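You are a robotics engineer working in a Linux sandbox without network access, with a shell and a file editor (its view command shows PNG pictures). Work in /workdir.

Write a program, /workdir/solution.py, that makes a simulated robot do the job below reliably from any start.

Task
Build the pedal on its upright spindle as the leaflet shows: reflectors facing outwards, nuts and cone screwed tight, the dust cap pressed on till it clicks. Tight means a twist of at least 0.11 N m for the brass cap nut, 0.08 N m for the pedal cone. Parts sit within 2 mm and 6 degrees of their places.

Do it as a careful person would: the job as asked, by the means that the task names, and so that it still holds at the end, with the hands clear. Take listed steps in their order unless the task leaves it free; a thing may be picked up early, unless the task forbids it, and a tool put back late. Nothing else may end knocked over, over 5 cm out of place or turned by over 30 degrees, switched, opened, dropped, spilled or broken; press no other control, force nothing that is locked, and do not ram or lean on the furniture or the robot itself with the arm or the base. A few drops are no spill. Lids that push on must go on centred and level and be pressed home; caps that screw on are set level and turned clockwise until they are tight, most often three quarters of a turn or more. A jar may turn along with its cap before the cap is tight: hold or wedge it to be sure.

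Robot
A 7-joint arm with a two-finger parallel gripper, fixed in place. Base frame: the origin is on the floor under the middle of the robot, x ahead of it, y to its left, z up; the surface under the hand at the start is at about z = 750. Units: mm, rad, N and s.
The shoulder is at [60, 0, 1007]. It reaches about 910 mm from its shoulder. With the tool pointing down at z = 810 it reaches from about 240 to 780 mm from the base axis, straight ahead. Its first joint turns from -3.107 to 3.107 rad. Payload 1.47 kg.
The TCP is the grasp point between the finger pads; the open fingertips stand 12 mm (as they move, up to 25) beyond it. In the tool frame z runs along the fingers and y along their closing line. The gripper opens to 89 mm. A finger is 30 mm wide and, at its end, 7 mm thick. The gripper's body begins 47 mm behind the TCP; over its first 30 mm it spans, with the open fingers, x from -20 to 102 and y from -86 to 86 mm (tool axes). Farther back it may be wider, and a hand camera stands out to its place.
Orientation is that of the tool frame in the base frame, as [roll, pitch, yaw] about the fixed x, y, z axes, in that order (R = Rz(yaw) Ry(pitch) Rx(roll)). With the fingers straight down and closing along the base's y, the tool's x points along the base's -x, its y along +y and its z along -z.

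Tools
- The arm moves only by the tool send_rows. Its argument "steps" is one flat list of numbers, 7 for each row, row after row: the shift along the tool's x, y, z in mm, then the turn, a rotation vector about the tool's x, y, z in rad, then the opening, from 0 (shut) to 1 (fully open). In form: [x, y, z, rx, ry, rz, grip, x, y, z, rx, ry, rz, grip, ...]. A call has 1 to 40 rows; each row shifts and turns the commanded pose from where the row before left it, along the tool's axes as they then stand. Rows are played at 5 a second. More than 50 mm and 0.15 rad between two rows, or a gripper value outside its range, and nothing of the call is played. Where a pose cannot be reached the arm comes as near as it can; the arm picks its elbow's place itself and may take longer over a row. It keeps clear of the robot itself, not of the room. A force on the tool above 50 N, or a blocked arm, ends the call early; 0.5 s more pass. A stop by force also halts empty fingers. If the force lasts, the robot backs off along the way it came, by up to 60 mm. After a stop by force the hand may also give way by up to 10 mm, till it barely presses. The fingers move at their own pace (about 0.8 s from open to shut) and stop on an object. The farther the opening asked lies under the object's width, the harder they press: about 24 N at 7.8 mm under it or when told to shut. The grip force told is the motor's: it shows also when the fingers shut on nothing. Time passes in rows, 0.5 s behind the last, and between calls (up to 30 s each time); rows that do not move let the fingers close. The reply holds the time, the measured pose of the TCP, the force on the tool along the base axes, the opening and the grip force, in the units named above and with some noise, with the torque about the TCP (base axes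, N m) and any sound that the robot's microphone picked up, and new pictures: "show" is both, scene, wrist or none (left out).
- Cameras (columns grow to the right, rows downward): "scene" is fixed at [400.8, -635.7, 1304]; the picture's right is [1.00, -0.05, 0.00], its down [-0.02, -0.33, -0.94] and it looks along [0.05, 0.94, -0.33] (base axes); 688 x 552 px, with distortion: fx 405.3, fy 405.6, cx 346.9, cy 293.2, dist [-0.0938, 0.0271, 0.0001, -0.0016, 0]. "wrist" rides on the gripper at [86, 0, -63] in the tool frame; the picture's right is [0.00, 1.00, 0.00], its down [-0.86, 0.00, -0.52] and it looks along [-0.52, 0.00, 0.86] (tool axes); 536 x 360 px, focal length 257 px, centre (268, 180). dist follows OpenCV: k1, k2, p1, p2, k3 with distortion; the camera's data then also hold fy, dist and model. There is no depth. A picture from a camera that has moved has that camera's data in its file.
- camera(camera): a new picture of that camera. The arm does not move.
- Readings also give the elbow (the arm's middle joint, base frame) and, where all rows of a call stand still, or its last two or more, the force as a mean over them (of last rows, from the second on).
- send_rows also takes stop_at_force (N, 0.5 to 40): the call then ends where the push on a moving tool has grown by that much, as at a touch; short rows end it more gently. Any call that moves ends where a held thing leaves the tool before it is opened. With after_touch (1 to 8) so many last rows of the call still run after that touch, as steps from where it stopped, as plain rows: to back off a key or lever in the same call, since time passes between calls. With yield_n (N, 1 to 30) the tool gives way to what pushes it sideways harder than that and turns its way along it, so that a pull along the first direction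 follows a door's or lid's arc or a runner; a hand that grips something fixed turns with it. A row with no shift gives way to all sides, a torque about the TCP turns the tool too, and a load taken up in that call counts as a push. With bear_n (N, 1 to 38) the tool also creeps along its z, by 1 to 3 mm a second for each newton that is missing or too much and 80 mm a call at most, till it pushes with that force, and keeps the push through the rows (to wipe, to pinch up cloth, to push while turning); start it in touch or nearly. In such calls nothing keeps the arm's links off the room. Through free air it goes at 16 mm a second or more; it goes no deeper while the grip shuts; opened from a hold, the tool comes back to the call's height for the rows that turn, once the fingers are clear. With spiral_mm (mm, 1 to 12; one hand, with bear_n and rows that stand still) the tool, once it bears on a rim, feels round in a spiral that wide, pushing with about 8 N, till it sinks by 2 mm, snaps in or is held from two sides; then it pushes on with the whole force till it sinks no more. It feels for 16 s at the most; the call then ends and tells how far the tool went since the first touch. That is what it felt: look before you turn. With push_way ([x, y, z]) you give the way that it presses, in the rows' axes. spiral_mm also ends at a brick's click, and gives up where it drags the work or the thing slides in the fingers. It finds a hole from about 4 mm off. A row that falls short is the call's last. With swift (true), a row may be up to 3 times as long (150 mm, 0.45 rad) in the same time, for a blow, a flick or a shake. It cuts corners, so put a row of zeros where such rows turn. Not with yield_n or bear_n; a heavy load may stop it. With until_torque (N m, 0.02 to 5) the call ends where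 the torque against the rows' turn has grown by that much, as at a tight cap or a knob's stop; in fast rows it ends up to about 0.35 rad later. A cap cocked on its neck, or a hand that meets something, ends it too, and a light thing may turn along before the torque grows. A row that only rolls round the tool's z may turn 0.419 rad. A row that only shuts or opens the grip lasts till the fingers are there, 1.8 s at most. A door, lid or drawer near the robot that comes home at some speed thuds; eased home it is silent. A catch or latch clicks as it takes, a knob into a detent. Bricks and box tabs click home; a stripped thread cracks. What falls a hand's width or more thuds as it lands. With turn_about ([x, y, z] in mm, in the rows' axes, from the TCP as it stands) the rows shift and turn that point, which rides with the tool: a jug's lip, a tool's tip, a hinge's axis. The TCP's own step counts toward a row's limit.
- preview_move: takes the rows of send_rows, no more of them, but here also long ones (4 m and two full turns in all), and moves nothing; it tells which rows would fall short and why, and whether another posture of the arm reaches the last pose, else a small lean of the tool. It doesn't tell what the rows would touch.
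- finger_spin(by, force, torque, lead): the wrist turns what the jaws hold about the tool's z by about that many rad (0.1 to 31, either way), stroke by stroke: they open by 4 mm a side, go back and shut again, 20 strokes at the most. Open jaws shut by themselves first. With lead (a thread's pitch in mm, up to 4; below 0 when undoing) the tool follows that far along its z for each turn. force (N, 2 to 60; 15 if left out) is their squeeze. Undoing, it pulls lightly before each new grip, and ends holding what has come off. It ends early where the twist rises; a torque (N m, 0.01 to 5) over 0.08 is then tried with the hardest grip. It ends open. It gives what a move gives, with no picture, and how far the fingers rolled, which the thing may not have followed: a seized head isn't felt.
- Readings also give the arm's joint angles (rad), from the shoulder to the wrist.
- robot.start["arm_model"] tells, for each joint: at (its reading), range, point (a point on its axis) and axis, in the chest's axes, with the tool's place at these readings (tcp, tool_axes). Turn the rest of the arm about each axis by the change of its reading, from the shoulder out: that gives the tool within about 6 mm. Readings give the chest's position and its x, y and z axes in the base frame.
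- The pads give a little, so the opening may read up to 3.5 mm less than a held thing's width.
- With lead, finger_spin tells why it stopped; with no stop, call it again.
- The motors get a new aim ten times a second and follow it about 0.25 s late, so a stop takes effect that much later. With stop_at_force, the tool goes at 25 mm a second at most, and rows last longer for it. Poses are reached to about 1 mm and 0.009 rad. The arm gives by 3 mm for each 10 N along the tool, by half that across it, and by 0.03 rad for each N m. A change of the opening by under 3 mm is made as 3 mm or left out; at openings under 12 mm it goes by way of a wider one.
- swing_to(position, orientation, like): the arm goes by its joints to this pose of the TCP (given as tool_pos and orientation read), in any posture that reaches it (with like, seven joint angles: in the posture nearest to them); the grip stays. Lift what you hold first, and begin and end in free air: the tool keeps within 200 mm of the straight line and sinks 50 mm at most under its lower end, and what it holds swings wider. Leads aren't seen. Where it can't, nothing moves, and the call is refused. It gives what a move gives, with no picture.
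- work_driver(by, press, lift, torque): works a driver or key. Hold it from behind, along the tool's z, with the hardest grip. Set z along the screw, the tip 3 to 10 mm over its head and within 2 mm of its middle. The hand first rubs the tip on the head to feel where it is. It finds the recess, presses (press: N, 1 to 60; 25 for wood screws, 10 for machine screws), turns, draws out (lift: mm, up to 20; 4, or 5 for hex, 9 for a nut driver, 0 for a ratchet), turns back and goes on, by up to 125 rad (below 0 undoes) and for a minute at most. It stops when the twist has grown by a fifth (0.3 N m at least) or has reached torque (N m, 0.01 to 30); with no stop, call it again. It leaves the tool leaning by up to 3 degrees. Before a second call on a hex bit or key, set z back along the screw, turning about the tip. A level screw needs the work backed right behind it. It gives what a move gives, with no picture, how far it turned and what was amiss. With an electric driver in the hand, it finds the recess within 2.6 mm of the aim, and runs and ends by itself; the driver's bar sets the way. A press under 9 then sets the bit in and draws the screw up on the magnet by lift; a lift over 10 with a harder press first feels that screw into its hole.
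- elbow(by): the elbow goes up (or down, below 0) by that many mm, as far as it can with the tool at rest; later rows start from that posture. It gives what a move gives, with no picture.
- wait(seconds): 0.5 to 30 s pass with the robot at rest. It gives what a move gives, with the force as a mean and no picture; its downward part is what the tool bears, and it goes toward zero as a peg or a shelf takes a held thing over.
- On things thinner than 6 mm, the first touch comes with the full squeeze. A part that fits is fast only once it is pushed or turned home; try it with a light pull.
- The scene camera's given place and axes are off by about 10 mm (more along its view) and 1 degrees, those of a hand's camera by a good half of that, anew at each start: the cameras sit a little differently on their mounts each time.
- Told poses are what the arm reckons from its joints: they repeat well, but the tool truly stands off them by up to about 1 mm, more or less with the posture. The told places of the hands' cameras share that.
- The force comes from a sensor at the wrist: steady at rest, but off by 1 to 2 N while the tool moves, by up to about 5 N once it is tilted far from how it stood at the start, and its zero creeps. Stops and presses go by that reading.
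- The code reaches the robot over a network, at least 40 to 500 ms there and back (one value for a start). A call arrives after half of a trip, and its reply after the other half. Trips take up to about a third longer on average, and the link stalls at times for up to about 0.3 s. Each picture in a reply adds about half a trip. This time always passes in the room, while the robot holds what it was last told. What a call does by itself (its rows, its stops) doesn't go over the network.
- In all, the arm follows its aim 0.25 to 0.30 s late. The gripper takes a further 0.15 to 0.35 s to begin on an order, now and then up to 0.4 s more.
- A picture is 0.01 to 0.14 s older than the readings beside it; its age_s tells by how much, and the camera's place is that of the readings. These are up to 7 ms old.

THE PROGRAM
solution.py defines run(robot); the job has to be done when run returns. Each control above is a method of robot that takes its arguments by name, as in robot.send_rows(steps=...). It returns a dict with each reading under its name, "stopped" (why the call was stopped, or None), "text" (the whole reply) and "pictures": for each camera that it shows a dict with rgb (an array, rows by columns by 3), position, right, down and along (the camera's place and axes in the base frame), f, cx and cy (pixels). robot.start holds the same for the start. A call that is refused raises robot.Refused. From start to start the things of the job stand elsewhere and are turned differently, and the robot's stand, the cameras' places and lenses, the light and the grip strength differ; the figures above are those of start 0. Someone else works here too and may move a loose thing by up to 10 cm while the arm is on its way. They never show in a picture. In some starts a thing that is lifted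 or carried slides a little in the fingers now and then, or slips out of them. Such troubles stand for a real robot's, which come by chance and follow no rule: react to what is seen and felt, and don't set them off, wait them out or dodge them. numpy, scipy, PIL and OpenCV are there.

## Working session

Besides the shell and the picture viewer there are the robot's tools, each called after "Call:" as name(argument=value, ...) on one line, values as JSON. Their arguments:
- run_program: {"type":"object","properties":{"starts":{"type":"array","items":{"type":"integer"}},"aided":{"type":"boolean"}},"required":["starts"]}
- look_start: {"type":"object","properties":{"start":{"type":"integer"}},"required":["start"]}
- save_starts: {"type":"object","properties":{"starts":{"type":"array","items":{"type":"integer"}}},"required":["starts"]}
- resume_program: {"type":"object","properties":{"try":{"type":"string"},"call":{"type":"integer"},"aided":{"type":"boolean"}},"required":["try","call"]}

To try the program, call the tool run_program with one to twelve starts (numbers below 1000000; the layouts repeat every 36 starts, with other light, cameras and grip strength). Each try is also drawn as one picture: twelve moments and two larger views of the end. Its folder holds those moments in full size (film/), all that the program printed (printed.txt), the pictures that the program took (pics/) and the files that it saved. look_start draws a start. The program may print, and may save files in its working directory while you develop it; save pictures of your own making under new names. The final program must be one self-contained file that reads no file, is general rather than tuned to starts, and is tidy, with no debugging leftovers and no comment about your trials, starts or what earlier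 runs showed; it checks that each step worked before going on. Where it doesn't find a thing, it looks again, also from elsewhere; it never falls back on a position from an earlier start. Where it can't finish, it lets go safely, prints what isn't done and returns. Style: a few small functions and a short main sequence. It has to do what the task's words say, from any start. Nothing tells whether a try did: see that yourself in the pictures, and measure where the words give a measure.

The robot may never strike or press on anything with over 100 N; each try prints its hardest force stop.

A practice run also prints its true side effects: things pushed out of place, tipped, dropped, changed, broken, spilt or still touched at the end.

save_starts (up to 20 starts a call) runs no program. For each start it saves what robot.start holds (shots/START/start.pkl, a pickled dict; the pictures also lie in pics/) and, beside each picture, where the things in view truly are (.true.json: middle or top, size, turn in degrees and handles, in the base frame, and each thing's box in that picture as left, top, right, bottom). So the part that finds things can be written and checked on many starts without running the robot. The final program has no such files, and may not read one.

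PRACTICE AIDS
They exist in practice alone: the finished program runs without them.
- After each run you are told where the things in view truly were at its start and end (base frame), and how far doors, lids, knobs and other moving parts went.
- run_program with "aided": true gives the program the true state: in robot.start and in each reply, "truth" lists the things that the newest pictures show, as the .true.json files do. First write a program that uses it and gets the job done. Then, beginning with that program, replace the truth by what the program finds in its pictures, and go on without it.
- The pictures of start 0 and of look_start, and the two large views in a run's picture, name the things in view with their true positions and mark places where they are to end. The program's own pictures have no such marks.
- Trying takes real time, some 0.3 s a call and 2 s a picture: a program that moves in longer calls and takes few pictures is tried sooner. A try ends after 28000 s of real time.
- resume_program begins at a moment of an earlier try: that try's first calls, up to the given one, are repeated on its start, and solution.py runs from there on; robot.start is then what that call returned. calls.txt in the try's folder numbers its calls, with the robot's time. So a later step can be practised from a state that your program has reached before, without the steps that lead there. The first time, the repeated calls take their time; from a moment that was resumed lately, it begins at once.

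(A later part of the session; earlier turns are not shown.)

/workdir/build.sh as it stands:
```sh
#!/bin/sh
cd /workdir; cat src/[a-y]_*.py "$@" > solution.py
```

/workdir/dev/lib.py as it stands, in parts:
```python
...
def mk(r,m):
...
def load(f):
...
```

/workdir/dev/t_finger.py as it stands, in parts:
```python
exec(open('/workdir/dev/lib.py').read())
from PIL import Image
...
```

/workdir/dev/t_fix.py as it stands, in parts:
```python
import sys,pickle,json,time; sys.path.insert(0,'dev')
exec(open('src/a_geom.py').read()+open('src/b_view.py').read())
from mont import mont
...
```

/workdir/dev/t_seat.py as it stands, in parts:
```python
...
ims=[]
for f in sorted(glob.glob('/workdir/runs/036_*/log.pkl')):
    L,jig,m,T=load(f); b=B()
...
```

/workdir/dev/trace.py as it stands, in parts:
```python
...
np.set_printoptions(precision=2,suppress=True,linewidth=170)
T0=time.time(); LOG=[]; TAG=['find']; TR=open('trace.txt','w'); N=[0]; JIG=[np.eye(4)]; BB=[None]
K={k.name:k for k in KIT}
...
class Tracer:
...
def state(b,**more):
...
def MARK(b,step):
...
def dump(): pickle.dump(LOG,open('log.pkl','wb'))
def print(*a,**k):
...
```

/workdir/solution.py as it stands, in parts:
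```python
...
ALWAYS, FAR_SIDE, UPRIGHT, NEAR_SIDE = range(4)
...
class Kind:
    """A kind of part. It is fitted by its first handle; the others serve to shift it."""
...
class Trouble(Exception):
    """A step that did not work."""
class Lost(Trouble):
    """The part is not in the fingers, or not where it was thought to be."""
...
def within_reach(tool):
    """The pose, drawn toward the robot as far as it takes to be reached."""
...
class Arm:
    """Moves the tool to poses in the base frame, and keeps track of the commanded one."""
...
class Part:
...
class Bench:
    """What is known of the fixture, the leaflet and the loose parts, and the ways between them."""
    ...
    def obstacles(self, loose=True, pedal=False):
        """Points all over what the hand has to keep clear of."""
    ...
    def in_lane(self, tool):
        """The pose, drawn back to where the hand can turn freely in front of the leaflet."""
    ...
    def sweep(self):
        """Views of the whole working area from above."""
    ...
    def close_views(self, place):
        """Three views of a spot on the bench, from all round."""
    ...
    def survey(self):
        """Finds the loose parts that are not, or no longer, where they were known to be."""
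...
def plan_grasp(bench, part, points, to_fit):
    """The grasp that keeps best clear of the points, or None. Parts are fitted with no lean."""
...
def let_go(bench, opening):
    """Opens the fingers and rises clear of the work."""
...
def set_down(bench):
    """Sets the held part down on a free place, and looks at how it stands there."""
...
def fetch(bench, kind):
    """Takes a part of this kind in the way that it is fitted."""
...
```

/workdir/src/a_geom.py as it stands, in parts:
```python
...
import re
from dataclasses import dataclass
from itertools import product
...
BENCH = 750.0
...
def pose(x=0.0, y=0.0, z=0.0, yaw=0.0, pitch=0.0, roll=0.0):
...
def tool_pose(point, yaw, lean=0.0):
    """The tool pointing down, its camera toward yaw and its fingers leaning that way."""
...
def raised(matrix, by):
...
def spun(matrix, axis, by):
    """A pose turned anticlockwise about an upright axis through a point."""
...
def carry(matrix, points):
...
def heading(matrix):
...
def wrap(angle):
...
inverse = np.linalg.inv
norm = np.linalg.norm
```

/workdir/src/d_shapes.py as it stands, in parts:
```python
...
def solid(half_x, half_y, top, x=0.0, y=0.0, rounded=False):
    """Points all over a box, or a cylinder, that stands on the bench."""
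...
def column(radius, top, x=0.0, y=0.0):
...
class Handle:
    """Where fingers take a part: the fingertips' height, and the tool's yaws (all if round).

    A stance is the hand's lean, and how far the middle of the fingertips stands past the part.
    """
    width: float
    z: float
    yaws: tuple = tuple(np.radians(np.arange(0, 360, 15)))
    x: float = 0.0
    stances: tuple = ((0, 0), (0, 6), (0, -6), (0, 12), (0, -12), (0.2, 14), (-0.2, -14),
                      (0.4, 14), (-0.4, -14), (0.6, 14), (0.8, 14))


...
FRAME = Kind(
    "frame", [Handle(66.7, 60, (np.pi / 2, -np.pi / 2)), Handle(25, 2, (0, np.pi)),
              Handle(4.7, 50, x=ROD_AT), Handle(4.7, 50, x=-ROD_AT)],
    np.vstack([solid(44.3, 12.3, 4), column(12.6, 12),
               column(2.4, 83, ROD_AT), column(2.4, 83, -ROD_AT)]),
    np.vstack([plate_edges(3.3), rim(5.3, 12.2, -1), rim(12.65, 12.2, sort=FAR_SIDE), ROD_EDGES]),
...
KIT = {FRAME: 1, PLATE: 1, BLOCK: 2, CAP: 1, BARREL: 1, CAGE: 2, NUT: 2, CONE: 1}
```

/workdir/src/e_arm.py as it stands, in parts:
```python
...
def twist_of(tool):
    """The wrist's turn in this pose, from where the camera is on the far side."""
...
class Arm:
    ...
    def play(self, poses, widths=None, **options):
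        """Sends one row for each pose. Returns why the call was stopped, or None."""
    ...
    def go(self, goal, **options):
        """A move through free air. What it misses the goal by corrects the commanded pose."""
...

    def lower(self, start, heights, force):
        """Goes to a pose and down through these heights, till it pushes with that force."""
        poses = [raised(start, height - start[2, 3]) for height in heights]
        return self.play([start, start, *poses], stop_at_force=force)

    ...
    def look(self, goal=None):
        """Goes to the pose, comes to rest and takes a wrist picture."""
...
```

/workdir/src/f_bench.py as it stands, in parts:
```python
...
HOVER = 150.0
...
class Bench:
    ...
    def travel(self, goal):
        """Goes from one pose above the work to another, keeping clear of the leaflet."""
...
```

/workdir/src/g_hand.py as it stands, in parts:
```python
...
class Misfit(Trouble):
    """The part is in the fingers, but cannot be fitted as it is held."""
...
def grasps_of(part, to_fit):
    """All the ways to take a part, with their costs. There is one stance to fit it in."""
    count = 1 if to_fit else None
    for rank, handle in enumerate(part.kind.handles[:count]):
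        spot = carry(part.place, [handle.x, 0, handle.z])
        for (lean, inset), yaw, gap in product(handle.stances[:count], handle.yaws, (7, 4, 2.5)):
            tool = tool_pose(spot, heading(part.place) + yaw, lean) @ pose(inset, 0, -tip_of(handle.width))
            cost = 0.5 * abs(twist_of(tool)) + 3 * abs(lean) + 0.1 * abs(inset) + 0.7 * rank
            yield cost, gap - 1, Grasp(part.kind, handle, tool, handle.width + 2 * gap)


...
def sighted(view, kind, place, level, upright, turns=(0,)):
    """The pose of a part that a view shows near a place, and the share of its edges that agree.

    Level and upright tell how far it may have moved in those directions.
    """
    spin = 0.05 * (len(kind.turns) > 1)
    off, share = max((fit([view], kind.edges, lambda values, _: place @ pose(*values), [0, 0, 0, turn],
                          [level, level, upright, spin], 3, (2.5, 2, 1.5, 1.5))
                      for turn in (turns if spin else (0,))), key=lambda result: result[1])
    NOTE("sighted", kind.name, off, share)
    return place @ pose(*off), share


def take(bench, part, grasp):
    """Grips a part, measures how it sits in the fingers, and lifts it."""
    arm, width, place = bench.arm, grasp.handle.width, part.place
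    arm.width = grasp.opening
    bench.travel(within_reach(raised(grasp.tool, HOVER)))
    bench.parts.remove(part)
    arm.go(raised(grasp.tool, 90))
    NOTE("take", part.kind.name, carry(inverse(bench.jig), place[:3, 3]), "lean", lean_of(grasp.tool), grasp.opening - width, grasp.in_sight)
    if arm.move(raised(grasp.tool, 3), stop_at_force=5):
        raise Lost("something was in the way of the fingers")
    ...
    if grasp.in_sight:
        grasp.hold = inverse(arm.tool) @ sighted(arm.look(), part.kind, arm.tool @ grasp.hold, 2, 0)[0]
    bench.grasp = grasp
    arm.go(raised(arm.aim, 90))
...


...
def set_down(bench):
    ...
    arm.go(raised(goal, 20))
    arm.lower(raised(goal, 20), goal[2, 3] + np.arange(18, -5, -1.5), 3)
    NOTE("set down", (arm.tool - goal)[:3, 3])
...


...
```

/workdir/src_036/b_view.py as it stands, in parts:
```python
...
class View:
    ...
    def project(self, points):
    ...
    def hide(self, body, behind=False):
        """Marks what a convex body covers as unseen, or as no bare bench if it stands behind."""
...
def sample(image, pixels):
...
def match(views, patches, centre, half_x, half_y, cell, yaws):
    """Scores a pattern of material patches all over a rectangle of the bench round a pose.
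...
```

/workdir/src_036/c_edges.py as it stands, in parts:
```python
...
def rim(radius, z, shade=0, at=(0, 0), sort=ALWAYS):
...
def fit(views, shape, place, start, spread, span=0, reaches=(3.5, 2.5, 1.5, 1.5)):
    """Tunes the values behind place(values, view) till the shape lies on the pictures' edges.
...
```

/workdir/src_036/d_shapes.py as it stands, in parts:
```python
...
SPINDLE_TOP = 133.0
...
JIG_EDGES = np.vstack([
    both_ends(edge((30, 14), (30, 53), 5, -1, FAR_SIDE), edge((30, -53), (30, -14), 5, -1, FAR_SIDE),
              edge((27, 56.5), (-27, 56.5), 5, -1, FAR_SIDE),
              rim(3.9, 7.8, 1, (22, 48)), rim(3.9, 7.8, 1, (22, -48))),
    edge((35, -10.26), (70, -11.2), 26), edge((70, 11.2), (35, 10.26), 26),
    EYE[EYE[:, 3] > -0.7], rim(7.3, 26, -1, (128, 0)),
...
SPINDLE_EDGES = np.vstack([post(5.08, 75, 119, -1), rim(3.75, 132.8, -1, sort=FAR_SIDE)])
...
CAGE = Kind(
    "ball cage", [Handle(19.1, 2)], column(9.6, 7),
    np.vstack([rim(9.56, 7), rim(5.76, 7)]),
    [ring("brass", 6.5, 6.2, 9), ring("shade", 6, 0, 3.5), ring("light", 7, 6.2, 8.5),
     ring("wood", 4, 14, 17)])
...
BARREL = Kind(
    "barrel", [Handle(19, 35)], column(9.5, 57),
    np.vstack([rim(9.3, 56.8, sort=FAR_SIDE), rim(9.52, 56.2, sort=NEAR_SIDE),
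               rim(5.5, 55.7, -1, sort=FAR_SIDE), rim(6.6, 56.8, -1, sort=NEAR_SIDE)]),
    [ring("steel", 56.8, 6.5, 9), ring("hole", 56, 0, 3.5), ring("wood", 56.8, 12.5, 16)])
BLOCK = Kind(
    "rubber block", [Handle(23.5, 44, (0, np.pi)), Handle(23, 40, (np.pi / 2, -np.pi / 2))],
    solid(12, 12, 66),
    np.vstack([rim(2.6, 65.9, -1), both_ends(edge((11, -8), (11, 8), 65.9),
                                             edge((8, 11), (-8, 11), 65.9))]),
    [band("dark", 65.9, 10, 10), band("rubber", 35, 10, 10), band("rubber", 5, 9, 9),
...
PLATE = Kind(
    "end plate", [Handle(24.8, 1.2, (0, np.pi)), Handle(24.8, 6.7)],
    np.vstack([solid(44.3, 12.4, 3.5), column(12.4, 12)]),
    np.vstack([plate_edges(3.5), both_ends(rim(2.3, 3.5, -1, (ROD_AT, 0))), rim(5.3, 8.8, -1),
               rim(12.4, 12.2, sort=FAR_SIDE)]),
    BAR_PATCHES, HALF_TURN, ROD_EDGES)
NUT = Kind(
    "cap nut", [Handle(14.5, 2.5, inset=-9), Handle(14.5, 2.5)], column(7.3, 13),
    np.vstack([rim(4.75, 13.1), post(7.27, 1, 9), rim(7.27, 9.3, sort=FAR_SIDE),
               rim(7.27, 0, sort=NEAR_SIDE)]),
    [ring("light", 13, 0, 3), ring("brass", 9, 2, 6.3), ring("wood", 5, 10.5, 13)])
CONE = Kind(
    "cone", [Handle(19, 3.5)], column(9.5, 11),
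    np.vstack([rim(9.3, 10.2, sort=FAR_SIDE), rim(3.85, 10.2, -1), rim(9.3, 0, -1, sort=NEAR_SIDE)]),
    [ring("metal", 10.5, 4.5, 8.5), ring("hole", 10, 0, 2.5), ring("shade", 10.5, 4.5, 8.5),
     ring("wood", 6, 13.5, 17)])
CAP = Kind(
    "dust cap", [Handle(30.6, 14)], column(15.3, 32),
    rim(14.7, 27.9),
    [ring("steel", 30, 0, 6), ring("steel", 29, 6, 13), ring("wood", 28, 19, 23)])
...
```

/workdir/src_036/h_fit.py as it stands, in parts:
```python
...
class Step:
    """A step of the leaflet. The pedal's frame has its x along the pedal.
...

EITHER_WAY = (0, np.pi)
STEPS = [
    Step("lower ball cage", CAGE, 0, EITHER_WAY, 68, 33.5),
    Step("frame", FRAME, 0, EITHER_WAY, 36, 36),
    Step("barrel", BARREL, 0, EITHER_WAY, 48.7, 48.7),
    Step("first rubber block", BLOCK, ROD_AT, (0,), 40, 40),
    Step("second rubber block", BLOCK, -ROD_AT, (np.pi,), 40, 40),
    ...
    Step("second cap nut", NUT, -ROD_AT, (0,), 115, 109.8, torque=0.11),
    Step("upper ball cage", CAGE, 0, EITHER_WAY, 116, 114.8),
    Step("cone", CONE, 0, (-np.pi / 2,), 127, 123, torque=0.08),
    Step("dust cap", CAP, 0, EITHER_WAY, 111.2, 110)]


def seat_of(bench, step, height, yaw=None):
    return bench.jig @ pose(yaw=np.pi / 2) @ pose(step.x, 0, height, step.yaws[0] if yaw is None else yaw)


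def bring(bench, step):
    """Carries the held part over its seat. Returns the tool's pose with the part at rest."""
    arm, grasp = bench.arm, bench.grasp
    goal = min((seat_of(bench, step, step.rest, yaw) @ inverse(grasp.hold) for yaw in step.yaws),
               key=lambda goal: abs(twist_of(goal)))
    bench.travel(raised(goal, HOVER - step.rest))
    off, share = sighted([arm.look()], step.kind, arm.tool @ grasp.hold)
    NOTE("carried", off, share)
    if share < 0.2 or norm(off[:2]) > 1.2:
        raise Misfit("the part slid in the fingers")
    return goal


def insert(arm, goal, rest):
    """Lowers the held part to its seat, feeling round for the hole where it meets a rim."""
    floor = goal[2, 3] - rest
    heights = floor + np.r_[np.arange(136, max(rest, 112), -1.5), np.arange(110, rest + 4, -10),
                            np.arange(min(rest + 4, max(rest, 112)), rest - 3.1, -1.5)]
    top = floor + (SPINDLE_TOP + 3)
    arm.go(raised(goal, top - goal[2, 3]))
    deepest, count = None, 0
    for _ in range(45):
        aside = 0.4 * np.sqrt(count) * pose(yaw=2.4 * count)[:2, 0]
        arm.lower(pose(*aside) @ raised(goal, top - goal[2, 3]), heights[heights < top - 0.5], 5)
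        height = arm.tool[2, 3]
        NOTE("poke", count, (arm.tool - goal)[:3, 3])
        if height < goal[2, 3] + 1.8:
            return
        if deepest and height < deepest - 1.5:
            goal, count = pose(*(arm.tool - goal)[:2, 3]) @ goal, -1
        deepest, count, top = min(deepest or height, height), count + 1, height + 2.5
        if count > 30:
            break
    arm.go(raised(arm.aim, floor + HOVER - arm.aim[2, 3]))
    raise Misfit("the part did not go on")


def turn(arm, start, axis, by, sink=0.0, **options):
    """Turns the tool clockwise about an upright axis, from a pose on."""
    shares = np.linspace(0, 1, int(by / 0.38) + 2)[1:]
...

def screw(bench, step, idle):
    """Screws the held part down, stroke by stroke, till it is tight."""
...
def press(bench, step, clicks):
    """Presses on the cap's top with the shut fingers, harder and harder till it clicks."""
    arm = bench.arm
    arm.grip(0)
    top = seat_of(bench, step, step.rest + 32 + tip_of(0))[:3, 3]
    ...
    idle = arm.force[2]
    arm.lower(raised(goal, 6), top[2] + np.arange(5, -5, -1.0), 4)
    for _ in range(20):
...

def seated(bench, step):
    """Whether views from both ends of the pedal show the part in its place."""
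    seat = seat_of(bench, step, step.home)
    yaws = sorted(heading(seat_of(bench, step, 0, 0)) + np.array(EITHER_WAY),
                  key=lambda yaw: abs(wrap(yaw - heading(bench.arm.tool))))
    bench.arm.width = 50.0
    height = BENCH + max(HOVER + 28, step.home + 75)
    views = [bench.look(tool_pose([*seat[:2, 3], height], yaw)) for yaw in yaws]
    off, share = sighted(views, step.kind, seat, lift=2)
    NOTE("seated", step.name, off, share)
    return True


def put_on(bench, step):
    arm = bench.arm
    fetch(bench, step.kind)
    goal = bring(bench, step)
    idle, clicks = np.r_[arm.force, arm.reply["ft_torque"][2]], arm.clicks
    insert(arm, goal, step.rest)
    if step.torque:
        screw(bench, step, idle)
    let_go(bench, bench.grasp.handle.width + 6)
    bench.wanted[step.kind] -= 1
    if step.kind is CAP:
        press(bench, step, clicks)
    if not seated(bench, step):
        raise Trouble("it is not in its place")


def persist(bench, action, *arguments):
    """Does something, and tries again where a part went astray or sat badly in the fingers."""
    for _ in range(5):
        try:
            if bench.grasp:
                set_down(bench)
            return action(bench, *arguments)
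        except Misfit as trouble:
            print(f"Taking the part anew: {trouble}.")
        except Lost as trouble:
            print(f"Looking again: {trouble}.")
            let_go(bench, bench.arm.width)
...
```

```bash
cd /workdir && python3 - <<'E'
def sub(f,a,b,n=1):
    s=open(f).read(); assert s.count(a)>=1,(f,a); open(f,'w').write(s.replace(a,b) if n==0 else s.replace(a,b,n))
sub('src/d_shapes.py',"""    stances: tuple = ((0, 0), (0, 6), (0, -6), (0, 12), (0, -12), (0.2, 14), (-0.2, -14),
                      (0.4, 14), (-0.4, -14), (0.6, 14), (0.8, 14))""","""    stances: tuple = ((0, 0), (0, 6), (0, -6), (0, 12), (0, -12), (0.12, -12), (-0.12, 12), (0.12, -6),
                      (-0.12, 6), (0.2, 14), (-0.2, -14), (0.4, 14), (-0.4, -14), (0.6, 14), (0.8, 14))""")
sub('src/g_hand.py',"""        spot = carry(part.place, [handle.x, 0, handle.z])
        for (lean, inset), yaw, gap in product(handle.stances[:count], handle.yaws, (7, 4, 2.5)):
""","""        for (lean, inset), yaw, gap in product(handle.stances[:count], handle.yaws, (7, 4, 2.5)):
            corner = 15 * abs(np.sin(lean)) - inset * np.sin(lean)
            spot = carry(part.place, [handle.x, 0, max(handle.z, corner + 1)])
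""")
E
cat > dev/t_slide.py <<'E'
exec(open('/workdir/dev/lib.py').read())
import re
def NOTE(*a,**k): pass
for f in sorted(glob.glob('/workdir/runs/036_*/log.pkl'))[int(sys.argv[1])::2]:
    L,jig,m,T=load(f); tr=open(f.replace('log.pkl','trace.txt')).read()
    P={r['n']:(t,r) for t,r in L if t!='jig'}
    kind=None; out=[]
    for l in tr.split('\n'):
        x=re.match(r'#(\d+) before ([a-z ]+) \[',l)
        if x: kind={k.name:k for k in KIT}[x[2]]
        x=re.match(r'#(\d+) held \[.*\] [\d.]+ \[(.*)\]',l)
        if x: nh=int(x[1]); pos=np.array(x[2].split(),float)
        x=re.match(r'#(\d+) carried',l)
        if x:
            v0=mk(P[nh][1],m); v1=mk(P[int(x[1])][1],m)
            best=None
            for yaw in ((0,) if len(kind.turns)==1 else (np.pi/2,) if kind is FRAME else (0,np.pi)):
                pl=pose(*carry(v0.tool,pos),heading(v0.tool)+yaw); pl[2,3]=jig[2,3]
                p,s=sighted(v0,kind,pl,2,0)
                if best is None or s>best[1]: best=p,s
            hold=inverse(v0.tool)@best[0]; row=f'{kind.name[-5:]:5s} {best[1]:.2f}'
            for lv in (0,0.3):
                p,s=sighted(v1,kind,v1.tool@hold,lv,2,(0,-.05,.05,-.1,.1)); d=inverse(v1.tool@hold)@p
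                row+=f' |{d[0,3]:5.1f}{d[1,3]:5.1f}{d[2,3]:5.1f}{np.degrees(heading(d)):5.1f} {s:.2f}'
            out.append(row)
    print(f[-16:-8]); print('\n'.join(out))
E
python3 dev/t_slide.py 0 > /tmp/a.txt & python3 dev/t_slide.py 1 > /tmp/b.txt; wait; paste /tmp/a.txt /tmp/b.txt | expand -t 70
```

```text
6_start1                                                              _start10
 cage 0.82 | -0.0  0.0 -0.6  0.0 0.75 |  0.0  0.1 -0.6  0.0 0.76       cage 0.82 |  0.0  0.0 -0.8  0.0 0.74 |  0.1 -0.1 -0.8  0.0 0.71
frame 0.75 | -0.0 -0.0 -0.1 -0.2 0.75 |  0.0 -0.2  0.2 -0.2 0.76      frame 0.77 |  0.0  0.0 -0.0  0.1 0.73 | -0.1  0.0 -0.1  0.1 0.75
arrel 0.73 |  0.0  0.0 -0.3  0.0 0.53 | -0.0  0.1 -0.4  0.0 0.51      arrel 0.80 |  0.0  0.0 -0.2 -0.0 0.55 | -0.1  0.0 -0.3 -0.0 0.60
block 0.84 | -0.0  0.0 -0.1 -3.4 0.71 | -0.0 -0.1 -0.1 -5.1 0.74      block 0.83 |  0.0  0.0 -0.4  0.7 0.78 | -0.1  0.0 -0.5  0.8 0.78
block 0.61 |  0.0  0.0 -2.3  6.9 0.68 |  0.0 -0.0 -2.3  6.8 0.68      block 0.66 | -0.0  0.0 -2.4  4.6 0.72 |  0.0  0.1 -2.3  4.7 0.72
block 0.71 |  0.0  0.0  0.1 -3.6 0.71 | -0.0  0.0  0.0 -3.5 0.71      block 0.76 |  0.0  0.0 -2.7  4.1 0.67 |  0.0 -0.0 -2.7  4.1 0.67
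plate 0.72 |  0.0  0.0 -0.1  0.3 0.38 |  0.1 -0.2  0.0  0.1 0.41      block 0.70 |  0.0  0.0  0.0 -4.2 0.68 | -0.0  0.1  0.0 -5.4 0.70
p nut 0.74 |  0.0 -0.0 -0.0  0.0 0.75 | -0.0  0.0 -0.1  0.0 0.75      plate 0.79 | -0.0 -0.0  0.1 -1.0 0.52 | -0.2  0.4  0.0 -0.1 0.56
p nut 0.63 | -0.0  0.0  1.6 -0.0 0.67 | -0.1 -0.0  1.5 -0.0 0.68      p nut 0.76 |  0.0 -0.0  0.3 -0.0 0.77 | -0.1  0.1  0.2 -0.0 0.78
p nut 0.60 |  0.0  0.0  2.0 -0.0 0.63 | -0.1  0.2  1.8 -0.0 0.63      p nut 0.71 |  0.0  0.0  0.3 -0.0 0.73 | -0.1  0.0  0.2 -0.0 0.69
p nut 0.64 |  0.0  0.0 -2.0  0.0 0.68 | -0.1  0.0 -2.1  0.0 0.69       cage 0.94 |  0.0  0.0 -0.8  0.0 0.72 |  0.0 -0.1 -0.7  0.0 0.72
p nut 0.62 |  0.0 -0.0  0.1  0.0 0.74 | -0.1  0.1 -0.0  0.0 0.73      cone  0.43 | -0.0  0.0 -0.0 -0.0 0.43 | -0.1  0.2 -0.1 -0.0 0.48
 cage 0.79 |  0.0  0.0 -0.6  0.0 0.62 | -0.0  0.0 -0.7  0.0 0.67      t cap 0.82 | -0.0  0.0 -0.1  0.0 0.52 | -0.1 -0.0 -0.2  0.0 0.55
cone  0.58 | -0.0  0.0 -0.0  0.0 0.54 | -0.1 -0.0 -0.1  0.0 0.54      _start12
t cap 0.86 |  0.0 -0.0 -0.1 -0.0 0.76 | -0.0 -0.1 -0.1 -0.0 0.78       cage 0.97 | -0.0  0.0 -0.5 -0.0 0.71 |  0.1 -0.0 -0.5 -0.0 0.68
_start11                                                              frame 0.81 |  0.0  0.0 -0.0 -0.0 0.76 | -0.2  0.3 -0.4  0.0 0.82
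 cage 0.61 |  0.0 -0.0 -0.7  0.0 0.75 |  0.0 -0.1 -0.6  0.0 0.75      6_start2
frame 0.81 | -0.0  0.0  0.2 -0.1 0.75 | -0.1 -0.1  0.3 -0.1 0.76       cage 0.90 | -0.0  0.0 -0.6 -0.0 0.64 |  0.0  0.1 -0.5 -0.0 0.65
arrel 0.72 | -0.0  0.0 -0.2  0.0 0.57 | -0.0 -0.1 -0.2  0.0 0.61      frame 0.84 | -0.0  0.0  0.1  0.1 0.74 | -0.1  0.1 -0.1  0.1 0.77
block 0.76 |  0.0 -0.0 -0.0 -0.5 0.78 | -0.1 -0.1 -0.0 -0.4 0.74      arrel 0.71 | -0.0  0.0 -0.1  0.0 0.59 | -0.1 -0.0 -0.2  0.0 0.62
block 0.71 |  0.0  0.0  0.1  6.1 0.70 | -0.0  0.1  0.1  6.2 0.71      block 0.63 | -0.0 -0.0 -0.0  3.0 0.71 | -0.0 -0.0 -0.0  2.9 0.71
plate 0.76 |  0.0  0.0  0.2 -0.5 0.39 |  0.1  0.2  0.2  0.4 0.47      block 0.56 |  0.0  0.0  0.1  1.6 0.69 | -0.1 -0.0  0.1  1.5 0.69
p nut 0.71 | -0.0 -0.0  0.1  0.0 0.71 | -0.0 -0.0  0.1  0.0 0.72      plate 0.79 | -0.0  0.0 -1.7 -0.6 0.46 |  0.3 -0.1 -1.4 -0.5 0.51
p nut 0.66 |  0.0 -0.0  0.2  0.0 0.66 | -0.1 -0.1  0.1  0.0 0.66      p nut 0.66 |  0.0  0.0  2.2 -0.0 0.74 | -0.1 -0.0  2.1 -0.0 0.73
_start13                                                              p nut 0.73 |  0.0  0.0  0.3 -0.0 0.75 | -0.0  0.0  0.2 -0.0 0.75
 cage 0.97 |  0.0  0.0 -0.4  0.0 0.64 |  0.0  0.0 -0.3  0.0 0.64      p nut 0.70 |  0.0  0.0  1.9 -0.0 0.74 | -0.1 -0.1  1.8 -0.0 0.71
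frame 0.83 |  0.0  0.0 -0.1  0.0 0.79 | -0.1  0.1 -0.3 -0.1 0.83      p nut 0.68 | -0.0  0.0  0.4 -0.0 0.60 | -0.1 -0.1  0.3 -0.0 0.66
arrel 0.81 | -0.0  0.0 -0.1 -0.0 0.73 | -0.0 -0.0 -0.1 -0.0 0.75       cage 0.84 |  0.0 -0.0 -0.6 -0.0 0.64 |  0.0 -0.0 -0.6 -0.0 0.63
block 0.98 | -0.0  0.0 -0.1  0.3 0.95 | -0.0  0.0 -0.1  0.4 0.95      cone  0.56 | -0.0 -0.0 -0.0 -0.0 0.44 | -0.1  0.1 -0.1 -0.0 0.52
block 0.84 | -0.0 -0.0 -0.1 -0.0 0.93 | -0.1  0.0 -0.1  0.0 0.93      t cap 0.91 |  0.0  0.0  0.0  0.0 0.78 | -0.1 -0.1 -0.1  0.0 0.84
plate 0.77 | -0.0  0.0 -0.0  0.1 0.63 | -0.3  0.1 -0.3  0.6 0.60      6_start4
p nut 0.79 |  0.0  0.0  0.3  0.0 0.73 | -0.0 -0.0  0.3  0.0 0.75       cage 0.97 | -0.0  0.0 -0.4  0.0 0.61 |  0.0 -0.1 -0.4  0.0 0.62
p nut 0.82 | -0.0  0.0  0.3  0.0 0.72 | -0.0 -0.1  0.3  0.0 0.79      frame 0.83 |  0.0 -0.0  0.0 -0.1 0.82 | -0.0  0.2 -0.2 -0.1 0.82
 cage 0.96 |  0.0  0.0 -0.4  0.0 0.67 |  0.0  0.0 -0.4  0.0 0.66      arrel 0.79 |  0.0 -0.0 -0.0  0.0 0.68 |  0.0 -0.0  0.0  0.0 0.69
 cage 1.00 |  0.0 -0.0 -0.5 -0.0 0.73 |  0.0  0.0 -0.4 -0.0 0.70      block 0.93 | -0.0  0.0 -0.1  0.4 0.85 | -0.1 -0.1 -0.2  0.3 0.93
cone  0.53 | -0.0  0.0 -0.3 -0.0 0.44 | -0.0  0.5 -0.4 -0.0 0.72      block 0.86 | -0.0  0.0 -0.1 -0.2 0.90 | -0.1  0.0 -0.2 -0.3 0.90
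t cap 0.86 |  0.0 -0.0  0.0 -0.0 0.84 | -0.1  0.0 -0.1 -0.0 0.86      plate 0.77 | -0.0 -0.0 -0.1 -0.0 0.60 | -0.2  0.0 -0.3  0.2 0.63
6_start3                                                              p nut 0.86 | -0.0  0.0  0.4  0.0 0.75 | -0.0 -0.1  0.4  0.0 0.76
                                                                      p nut 0.76 |  0.0  0.0  0.4  0.0 0.71 | -0.0  0.0  0.3  0.0 0.71
6_start5                                                               cage 0.96 | -0.0  0.0 -0.5  0.0 0.62 |  0.1 -0.1 -0.5  0.0 0.61
 cage 0.93 | -0.0  0.0 -0.6  0.0 0.67 |  0.0 -0.0 -0.5  0.0 0.66      6_start7
frame 0.72 |  0.0  0.0 -0.0 -0.1 0.75 |  0.0 -0.2  0.3 -0.1 0.75       cage 0.97 |  0.0 -0.0 -0.3 -0.0 0.66 |  0.0 -0.1 -0.3 -0.0 0.68
arrel 0.78 |  0.0  0.0  0.1  0.0 0.56 | -0.1  0.0 -0.0  0.0 0.52      6_start9
block 0.71 |  0.0 -0.0 -0.1  0.8 0.77 | -0.1 -0.0 -0.1  0.7 0.77       cage 0.97 | -0.0  0.0 -0.3 -0.0 0.58 |  0.0  0.1 -0.3 -0.0 0.54
block 0.76 |  0.0  0.0  0.0 -4.6 0.71 | -0.0 -0.0  0.0 -4.5 0.68      frame 0.83 |  0.0  0.0 -1.2 -4.7 0.75 |  0.0  0.1 -1.3 -4.7 0.75
plate 0.73 |  0.0  0.0  0.0  0.4 0.39 | -0.0 -0.2  0.2 -0.0 0.40      frame 0.82 | -0.0  0.0  0.0  0.0 0.74 | -0.0  0.1 -0.1 -0.1 0.74
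p nut 0.71 |  0.0  0.0  0.2  0.0 0.73 | -0.0 -0.0  0.2  0.0 0.76      arrel 0.82 | -0.0  0.0 -0.0  0.0 0.68 |  0.0 -0.1 -0.0  0.0 0.69
p nut 0.69 |  0.0  0.0  0.2 -0.0 0.72 | -0.1 -0.1  0.1 -0.0 0.72      block 0.83 |  0.0  0.0 -0.1 -0.8 0.93 | -0.0  0.0 -0.1 -0.7 0.93
6_start8                                                              block 0.74 |  0.0 -0.0 -0.1 -0.5 0.88 | -0.1 -0.1 -0.1 -0.7 0.88
 cage 0.99 |  0.0  0.0 -0.3 -0.0 0.70 |  0.0 -0.1 -0.3 -0.0 0.71      plate 0.57 |  0.0  0.0 -0.5  0.0 0.54 |  0.2  0.1 -0.3  0.4 0.54
frame 0.82 | -0.0 -0.0 -0.0  0.1 0.81 | -0.1  0.2 -0.3  0.0 0.83      p nut 0.66 |  0.0 -0.0  0.3 -0.0 0.64 | -0.1 -0.1  0.2 -0.0 0.61
arrel 0.81 |  0.0  0.0 -0.1  0.0 0.68 | -0.0 -0.1 -0.1  0.0 0.67      p nut 0.80 | -0.0  0.0  0.2  0.0 0.61 | -0.1 -0.1  0.1  0.0 0.70
block 0.81 |  0.0  0.0  0.0 -0.4 0.93 | -0.0  0.0 -0.0 -1.8 0.95       cage 0.96 |  0.0  0.0 -0.2  0.0 0.62 | -0.1 -0.1 -0.2  0.0 0.70
block 0.95 | -0.0 -0.0 -0.0  1.1 0.98 | -0.0 -0.0 -0.0  1.1 0.98      cone  0.42 | -0.0  0.0  0.3  0.0 0.76 | -0.1 -0.0  0.2  0.0 0.80
plate 0.75 | -0.0 -0.0  0.2 -0.6 0.59 | -0.3  0.0 -0.1  0.7 0.64      t cap 0.92 |  0.0  0.0 -0.0  0.0 0.77 | -0.0 -0.1 -0.0  0.0 0.79
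p nut 0.80 |  0.0  0.0  0.3 -0.0 0.77 | -0.0 -0.0  0.3 -0.0 0.77      
p nut 0.74 |  0.0  0.0  0.4  0.0 0.72 | -0.0 -0.0  0.3  0.0 0.73      
 cage 0.99 |  0.0  0.0 -0.2  0.0 0.72 |  0.0 -0.1 -0.2  0.0 0.70      
cone  0.61 |  0.0  0.0  0.4  0.0 0.82 | -0.1 -0.0  0.3  0.0 0.84      
t cap 0.93 | -0.0  0.0 -0.0  0.0 0.90 | -0.1 -0.0 -0.1  0.0 0.91      
```

```bash
cd /workdir && python3 - <<'E'
def sub(f,a,b,n=1):
    s=open(f).read(); assert s.count(a)>=1,(f,a); open(f,'w').write(s.replace(a,b) if n==0 else s.replace(a,b,n))
sub('src/g_hand.py',"spin = 0.05 * (len(kind.turns) > 1)","spin = 0.05 * (kind in (FRAME, PLATE))")
sub('src/g_hand.py','''def take(bench, part, grasp):''','''def measure_hold(view, grasp, level, upright, turns=(0,)):
    """Notes how a view shows the part in the fingers. Returns whether it does show it."""
    place, share = sighted(view, grasp.kind, view.tool @ grasp.hold, level, upright, turns)
    if share > 0.2:
        grasp.hold = inverse(view.tool) @ place
    return share > 0.2


def take(bench, part, grasp):''')
sub('src/g_hand.py',"        grasp.hold = inverse(arm.tool) @ sighted(arm.look(), part.kind, arm.tool @ grasp.hold, 2, 0)[0]\n","        measure_hold(arm.look(), grasp, 2, 0)\n")
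sub('src/e_arm.py','''    def lower(self, start, heights, force):
        """Goes to a pose and down through these heights, till it pushes with that force."""
        poses = [raised(start, height - start[2, 3]) for height in heights]
        return self.play([start, start, *poses], stop_at_force=force)''','''    def lower(self, start, depths, force):
        """Goes to a pose and down through these depths, till it pushes with that force."""
        return self.play([raised(start, -depth) for depth in (0, 0, *depths)], stop_at_force=force)''')
sub('src/g_hand.py',"goal[2, 3] + np.arange(18, -5, -1.5), 3)","np.arange(2, 25, 1.5), 3)")
s=open('src/h_fit.py').read()
a=s.index("def bring("); b=s.index("def turn(")
s=s[:a]+'''def bring(bench, step):
    """Carries the held part over its seat, and returns that."""
    release = inverse(bench.grasp.hold)
    seat = min((seat_of(bench, step, step.rest, yaw) for yaw in step.yaws),
               key=lambda seat: abs(twist_of(seat @ release)))
    bench.travel(raised(seat @ release, HOVER - step.rest))
    if not measure_hold(bench.arm.look(), bench.grasp, 0, 2, SLIDE_TURNS):
        raise Misfit("the part slid far in the fingers")
    return seat


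def insert(arm, grasp, seat):
    """Lowers the held part to its seat, feeling round for the hole where it meets a rim."""
    rest = seat[2, 3] - BENCH
    heights = np.r_[np.arange(136, max(rest, 112), -1.5), np.arange(110, rest + 4, -10),
                    np.arange(min(rest + 4, max(rest, 112)), rest - 3.1, -1.5)]
    top, deepest, count = SPINDLE_TOP + 3, None, 0
    arm.go(raised(seat, top - rest) @ inverse(grasp.hold))
    for attempt in range(45):
        aside = 0.4 * np.sqrt(count) * pose(yaw=2.4 * count)[:2, 0]
        arm.lower(pose(*aside, top - rest) @ seat @ inverse(grasp.hold),
                  top - heights[heights < top - 0.5], 5)
        touch = arm.tool
        if attempt % 6 == 0 and (touch @ grasp.hold)[2, 3] > seat[2, 3] + 1.8:
            measure_hold(arm.look(raised(touch, 1)), grasp, 0, 2, SLIDE_TURNS)
        *off, short = (touch @ grasp.hold - seat)[:3, 3]
        NOTE("poke", count, np.r_[off, short])
        if short < 1.8:
            return
        if deepest and short < deepest - 1.5:
            seat, count = pose(*off) @ seat, -1
        deepest, count, top = min(deepest or short, short), count + 1, rest + short + 2.5
        if count > 30:
            break
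    arm.go(raised(arm.aim, HOVER - top))
    raise Misfit("the part did not go on")


'''+s[b:]
s=s.replace('EITHER_WAY = (0, np.pi)\n','EITHER_WAY = (0, np.pi)\nSLIDE_TURNS = (0, -0.05, 0.05, -0.1, 0.1)\n')
s=s.replace('EITHER_WAY, 116, 114.8','EITHER_WAY, 117.3, 114.8')
s=s.replace("top[2] + np.arange(5, -5, -1.0), 4)","np.arange(1, 11), 4)")
s=s.replace("    goal = bring(bench, step)\n","    seat = bring(bench, step)\n").replace("insert(arm, goal, step.rest)","insert(arm, bench.grasp, seat)")
s=s.replace('''    off, share = sighted(views, step.kind, seat, lift=2)
    NOTE("seated", step.name, off, share)
''','')
open('src/h_fit.py','w').write(s)
E
cat > dev/t_seat2.py <<'E'
exec(open('/workdir/dev/lib.py').read())
import collections
res=collections.defaultdict(list)
class B: pass
for f in sorted(glob.glob('/workdir/runs/036_*/log.pkl')):
    L,jig,m,T=load(f); b=B()
    cal=[mk(r,m) for t,r in L if t!='jig' and 'calibrate' in t][-8:]
    val,s=fit(cal,np.vstack([JIG_EDGES,SPINDLE_EDGES]),mounted_jig,np.r_[jig[:2,3],BENCH,heading(jig),m],[10,10,0,0.03,8,8,12,.015,.015,.015])
    jig=b.jig=pose(*val[:4]); m=val[4:]
    V=collections.defaultdict(list)
    for t,r in L:
        if t!='jig' and 'seated' in t: V[t.split(':')[0]].append(r)
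    res[f]=(jig,m,CAM[0],dict(V))
pickle.dump(dict(res),open('/tmp/seat.pkl','wb'))
E
python3 dev/t_seat2.py
cat > dev/t_seat3.py <<'E'
exec(open('/workdir/dev/lib.py').read())
import collections
from PIL import Image
D=pickle.load(open('/tmp/seat.pkl','rb'))
class B: pass
ims=[]
for f in [f for f in D if 'start8' in f or 'start2' in f]:
    jig,m,CAM[0],V=D[f]
    for st in STEPS:
        v=mk(V[st.name][0],m); c=v.project(carry(jig,[0,0,min(st.home+st.kind.solid[:,2].max()*0.5,125)])); x0=int(np.clip(c[0]-100,0,336)); y0=int(np.clip(c[1]-100,0,160))
        ims.append(np.clip(255*(v.rgb[y0:y0+200,x0:x0+200]/255)**0.7,0,255).astype(np.uint8))
    ims.append(ims[0]*0)
Image.fromarray(np.vstack([np.hstack(ims[i:i+6]) for i in range(0,24,6)])).save('pics/a.png')
E
python3 dev/t_seat3.py
```

```text
(no output)
```

View /workdir/pics/a.png

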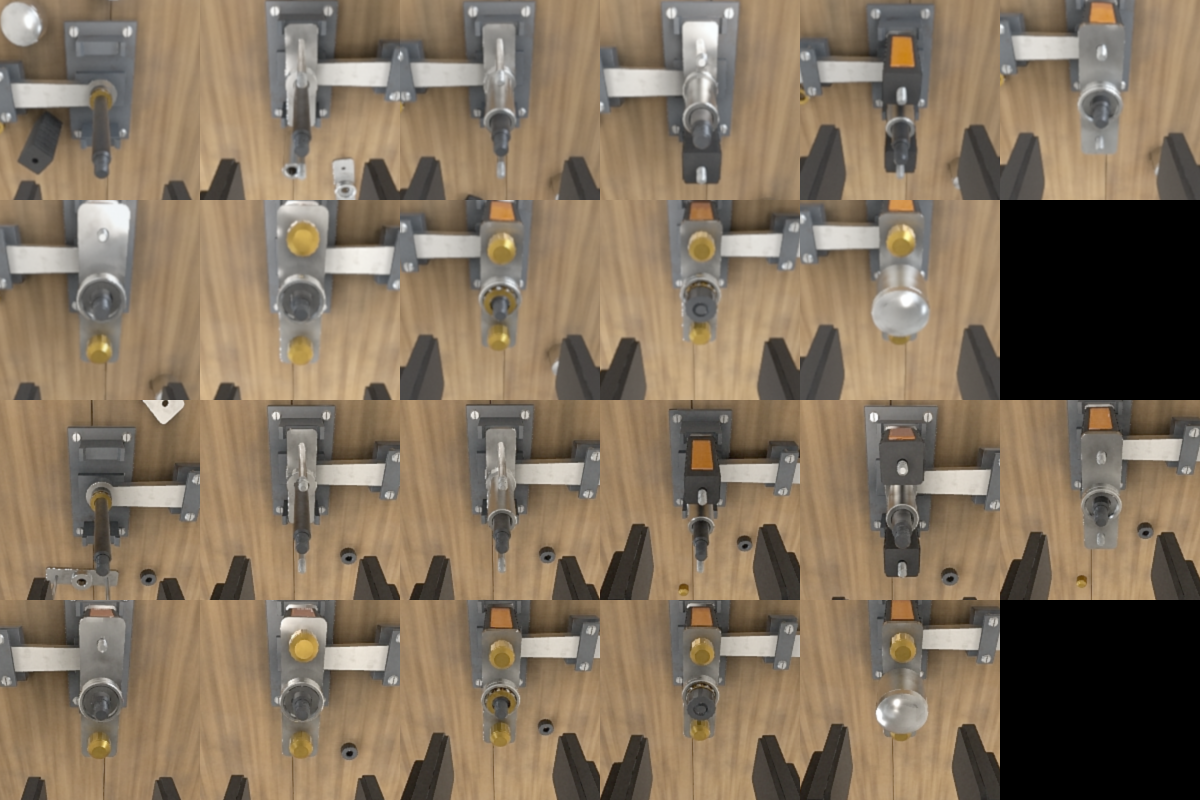

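```bash
cd /workdir && cat > dev/t_seat4.py <<'E'
exec(open('/workdir/dev/lib.py').read())
import collections
D=pickle.load(open('/tmp/seat.pkl','rb'))
class B: pass
res=collections.defaultdict(list)
SIGN={CAGE:('brass',7.5,6.5),FRAME:('steel',9,12),BARREL:('steel',8.5,56.8),BLOCK:('dark',8,65.9),PLATE:('steel',18,3.5),NUT:('brass',4,12),CONE:('dark',7,10.2),CAP:('steel',8,31)}
for f in D:
    jig,m,CAM[0],V=D[f]; b=B(); b.jig=jig
    for i,st in enumerate(STEPS):
        def sh(rs,dz=0):
            views=[mk(r,m) for r in rs]
            top=st.home+st.kind.solid[:,2].max()*(st.kind is not FRAME)+12*(st.kind is FRAME)
            if top<133:
                for v in views: v.hide(carry(jig,column(5.5,133-top)+[0,0,top]))
            seat=seat_of(b,st,st.home+dz)
            o,s=fit(views,st.kind.edges,lambda v,_:seat@pose(*v),np.zeros(4),[0.3,0.3,0,0.01],0,(2,1.5))
            mat,r,z=SIGN[st.kind]
            pts=carry(seat,rim(r,z)[:,:3])[None]
            q=[ (sample(v.maps[mat],v.project(pts))*sample(v.clear,v.project(pts))).sum()/sample(v.clear,v.project(pts)).sum() for v in views]
            return s,max(q),s*max(q)
        if st.name in V:
            res[st.name,'there'].append(sh(V[st.name]))
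            res[st.name,'+4'].append(sh(V[st.name],-4))
        if i and STEPS[i-1].name in V: res[st.name,'absent'].append(sh(V[STEPS[i-1].name]))
for st in STEPS:
    print('%-20s'%st.name,' | '.join(f"{k} {np.round((np.min if k=='there' else np.max)(res[st.name,k],axis=0),2)}" for k in ('there','+4','absent') if res[st.name,k]))
E
python3 dev/t_seat4.py
```

```text
lower ball cage      there [0.54 0.96 0.53] | +4 [0.65 0.99 0.63]
frame                there [0.59 0.98 0.59] | +4 [0.75 1.   0.75] | absent [0.16 0.34 0.03]
barrel               there [0.48 0.96 0.48] | +4 [0.43 0.97 0.41] | absent [0.3 0.7 0.2]
first rubber block   there [0.3  0.86 0.26] | +4 [0.29 0.89 0.25] | absent [0.21 0.09 0.01]
second rubber block  there [0.4  0.87 0.35] | +4 [0.25 0.89 0.22] | absent [0.13 0.15 0.01]
end plate            there [0.33 0.51 0.19] | +4 [0.54 0.64 0.3 ] | absent [0.28 0.38 0.08]
first cap nut        there [0.31 0.99 0.31] | +4 [0.27 1.   0.27] | absent [0.08 0.   0.  ]
second cap nut       there [0.44 1.   0.44] | +4 [0.33 1.   0.33] | absent [0.11 0.   0.  ]
upper ball cage      there [0.53 1.   0.53] | +4 [0.46 0.91 0.37] | absent [0.38 0.   0.  ]
cone                 there [0.38 0.99 0.38] | +4 [0.29 0.99 0.27] | absent [0.39 0.32 0.13]
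dust cap             there [0.7 1.  0.7] | +4 [0.43 1.   0.43] | absent [0.13 0.39 0.05]
```

```bash
cd /workdir && for v in "('steel',2,42)|('steel',11,12.2)" "('steel',4,30)|('light',15,3.5)" "('light',2,42)|('steel',14,3.5)"; do b=${v%|*}; p=${v#*|}; sed "s/BARREL:('steel',8.5,56.8)/BARREL:$b/; s/PLATE:('steel',18,3.5)/PLATE:$p/; s/for i,st in enumerate(STEPS):/for i,st in [(2,STEPS[2]),(5,STEPS[5])]:/" dev/t_seat4.py > /tmp/t.py; echo $v; python3 /tmp/t.py | grep "|"; done
```

```text
('steel',2,42)|('steel',11,12.2)
barrel               there [0.48 0.66 0.39] | +4 [0.43 1.   0.43] | absent [0.3  0.13 0.04]
end plate            there [0.33 0.96 0.33] | +4 [0.54 0.98 0.48] | absent [0.28 0.54 0.13]
('steel',4,30)|('light',15,3.5)
barrel               there [0.48 0.72 0.45] | +4 [0.43 1.   0.42] | absent [0.3  0.23 0.07]
end plate            there [0.33 0.76 0.28] | +4 [0.54 0.93 0.45] | absent [0.28 0.71 0.2 ]
('light',2,42)|('steel',14,3.5)
barrel               there [0.48 0.5  0.34] | +4 [0.43 0.98 0.42] | absent [0.3  0.01 0.  ]
end plate            there [0.33 0.71 0.25] | +4 [0.54 0.93 0.43] | absent [0.28 0.6  0.16]
```

```bash
cd /workdir && python3 - <<'E'
def sub(f,a,b,n=1):
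    s=open(f).read(); assert s.count(a)>=1,(f,a); open(f,'w').write(s.replace(a,b) if n==0 else s.replace(a,b,n))
s=open('src/h_fit.py').read()
a=s.index("def seated(")
s=s[:a]+'''def seated(bench, step):
    """Whether views from both ends of the pedal show the part's edges and material in its place."""
    seat, edges = seat_of(bench, step, step.home), step.kind.edges
    yaws = sorted(heading(seat) + np.array(EITHER_WAY),
                  key=lambda yaw: abs(wrap(yaw - heading(bench.arm.tool))))
    bench.arm.width = 50.0
    height = BENCH + max(HOVER + 28, step.home + 75)
    views = [bench.look(tool_pose([*seat[:2, 3], height], yaw)) for yaw in yaws]
    top = min(step.home + edges[edges[:, 5] != UPRIGHT, 2].max(), SPINDLE_TOP)
    material, radius, z = SIGNS[step.kind]
    sign = carry(seat, rim(radius, z)[None, :, :3])
    likeness = max(sample(view.maps[material], view.project(sign)).mean() for view in views)
    for view in views:
        view.hide(carry(raised(bench.jig, top), column(5.5, SPINDLE_TOP - top)))
    _, share = fit(views, edges, lambda values, _: seat @ pose(*values), np.zeros(4),
                   [0.3, 0.3, 0, 0.01], 0, (2, 1.5))
    NOTE("seated", step.name, share, likeness, share * likeness)
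    return share * likeness > 0.16


def put_on(bench, step):
    """Does one step of the leaflet, and checks it."""
    arm = bench.arm
    fetch(bench, step.kind)
    grasp, clicks = bench.grasp, arm.clicks
    try:
        seat = bring(bench, step)
        idle = np.r_[arm.force, arm.reply["ft_torque"][2]]
        insert(arm, grasp, seat)
    except Lost:
        let_go(bench, grasp.opening)
        if step.torque or not seated(bench, step):
            raise
    else:
        bench.grasp = None
        if step.torque:
            screw(bench, step, grasp, idle)
        let_go(bench, grasp.handle.width + 6)
    if step.kind is CAP:
        press(bench, step, clicks)
    if not seated(bench, step):
        raise Lost(f"the {step.name} is not in its place")
    bench.wanted[step.kind] -= 1


def persist(bench, action, *arguments):
    """Does something, and tries again where a part went astray or sat badly in the fingers."""
    for _ in range(6):
        try:
            if bench.grasp:
                set_down(bench)
            return action(bench, *arguments)
        except Misfit as trouble:
            print(f"Taking the part anew: {trouble}.")
        except Lost as trouble:
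            print(f"Looking again: {trouble}.")
            let_go(bench, bench.arm.width)
            bench.survey()
    raise Trouble("too many attempts failed")


def withdraw(bench):
    """Sets down what the hand still holds, opens it and takes it clear of the work."""
    if bench.grasp:
        set_down(bench)
    let_go(bench, max(bench.arm.width, bench.arm.reply["opening"] + 6))
    bench.arm.go(within_reach(raised(bench.arm.aim, 60)))


def run(robot):
    bench, to_do = None, list(STEPS)
    try:
        bench = Bench(Arm(robot))
        bench.survey()
        for step in STEPS:
            MARK(bench, step)
            if step.kind is FRAME:
                persist(bench, clear_round_fixture)
            persist(bench, put_on, step)
            to_do.remove(step)
        print("The pedal is built.")
    except (Trouble, robot.Refused) as trouble:
        print(f"Stopped: {trouble}. Not done: {', '.join(step.name for step in to_do)}.")
    if bench:
        with suppress(Trouble, robot.Refused):
            withdraw(bench)
'''
s=s.replace("def screw(bench, step, idle):","def screw(bench, step, grasp, idle):").replace('''    arm, grasp = bench.arm, bench.grasp
    width, stroke''','''    arm = bench.arm
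    width, stroke''')
s=s.replace('''    Step("dust cap", CAP, 0, EITHER_WAY, 111.2, 110)]
''','''    Step("dust cap", CAP, 0, EITHER_WAY, 111.2, 110)]

# The material that a fitted part shows, on a ring of this radius and height.
SIGNS = {CAGE: ("brass", 7.5, 6.5), FRAME: ("steel", 9, 12), BARREL: ("steel", 4, 30),
         BLOCK: ("dark", 8, 66), PLATE: ("steel", 11, 12), NUT: ("brass", 4, 12),
         CONE: ("dark", 7, 10), CAP: ("steel", 8, 31)}
''')
open('src/h_fit.py','w').write(s)
sub('src/a_geom.py',"from dataclasses","from contextlib import suppress\nfrom dataclasses")
E
cat > dev/run_drop.py <<'E'

NAMES={'pedal ball cage':CAGE,'pedal frame':FRAME,'pedal barrel':BARREL,'rubber pedal block':BLOCK,'pedal end plate':PLATE,'brass cap nut':NUT,'pedal cone':CONE,'pedal dust cap':CAP}
def truth(b):
    return [x for x in b.arm.reply.get('truth',[]) if x['name'] in NAMES]
def run(robot):
    robot=Tracer(robot); b=Bench(Arm(robot)); arm=b.arm
    rng=np.random.default_rng(int(abs(b.jig[0,3]*1000+arm.mount[0]*1e6))%100000)
    try:
        b.survey(); MARK(b,STEPS[0]); done=[]
        for part in sorted(b.parts,key=lambda p:-p.kind.solid[:,2].max()+rng.uniform(0,40)):
            if part not in b.parts: continue
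            TAG[0]='drop '+part.kind.name
            g=plan_grasp(b,part,b.obstacles(),True) or plan_grasp(b,part,b.obstacles(),False)
            if not g: continue
            try: take(b,part,g)
            except Lost as e: print('lost',part.kind.name,e); let_go(b,arm.width); continue
            arm.held=0.0; w=arm.reply['opening']+1.0
            here=arm.aim; to=b.in_lane(raised(pose(*(b.jig-here)[:2,3]*np.minimum(1,120/norm((b.jig-here)[:2,3])))@here,0))
            if rng.random()<0.4:
                arm.go(raised(here,-100)); poses=[raised(here,-100+k*25) for k in (1,2,3,4)]+[here]*2; k=rng.integers(0,2)
            else:
                arm.go(b.in_lane(here)); here=arm.aim; t=rng.uniform(-.3,.3)
                poses=[spun(pose(*(to-here)[:2,3]*s)@here,(here+(to-here)*s)[:3,3],t*s) for s in np.arange(1,7)/6]; k=rng.integers(0,4)
            st=arm.play(poses,[arm.width]*k+[w]*(len(poses)-k))
            arm.play([arm.aim]*6); let_go(b,w+10)
            arm.play([arm.aim]*3,show='both')
            T=truth(b); known=[p for p in b.parts]
            c=[x for x in T if NAMES[x['name']] is part.kind and not any(norm(p.place[:2,3]-x['centre'][:2])<4 for p in known)]
            c.sort(key=lambda x:norm(arm.tool[:2,3]-x['centre'][:2]))
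            if not c: print(part.kind.name,'unseen'); continue
            x=c[0]; print(part.kind.name,'tilt',x['tilt'],'z',x['foot_top_z'],'off',(np.array(x['centre'][:2])-arm.tool[:2,3]).round(),'jig',carry(inverse(b.jig),x['centre'])[:2].round())
            r=max(x['size'][:2])/2 if x['tilt']<10 else max(x['size'])/2
            b.parts.append(Part(Kind('dummy',[],column(r,x['foot_top_z'][1]-745),None,[]),pose(*x['centre'][:2],BENCH))); done.append(x)
        state(b,step=0); TAG[0]='fallen'; b.sweep()
        for x in done:
            if x['tilt']>10 or abs(x['foot_top_z'][0]-750)>2:
                TAG[0]='close %s %d %d'%(x['name'],*x['centre'][:2]); b.close_views(pose(*x['centre'][:2],BENCH))
    except Trouble as e: print('trouble',e)
    finally: dump()
E
./build.sh dev/trace.py dev/run_drop.py; python3 -c "import ast;ast.parse(open('solution.py').read())"
```

```text
(no output)
```

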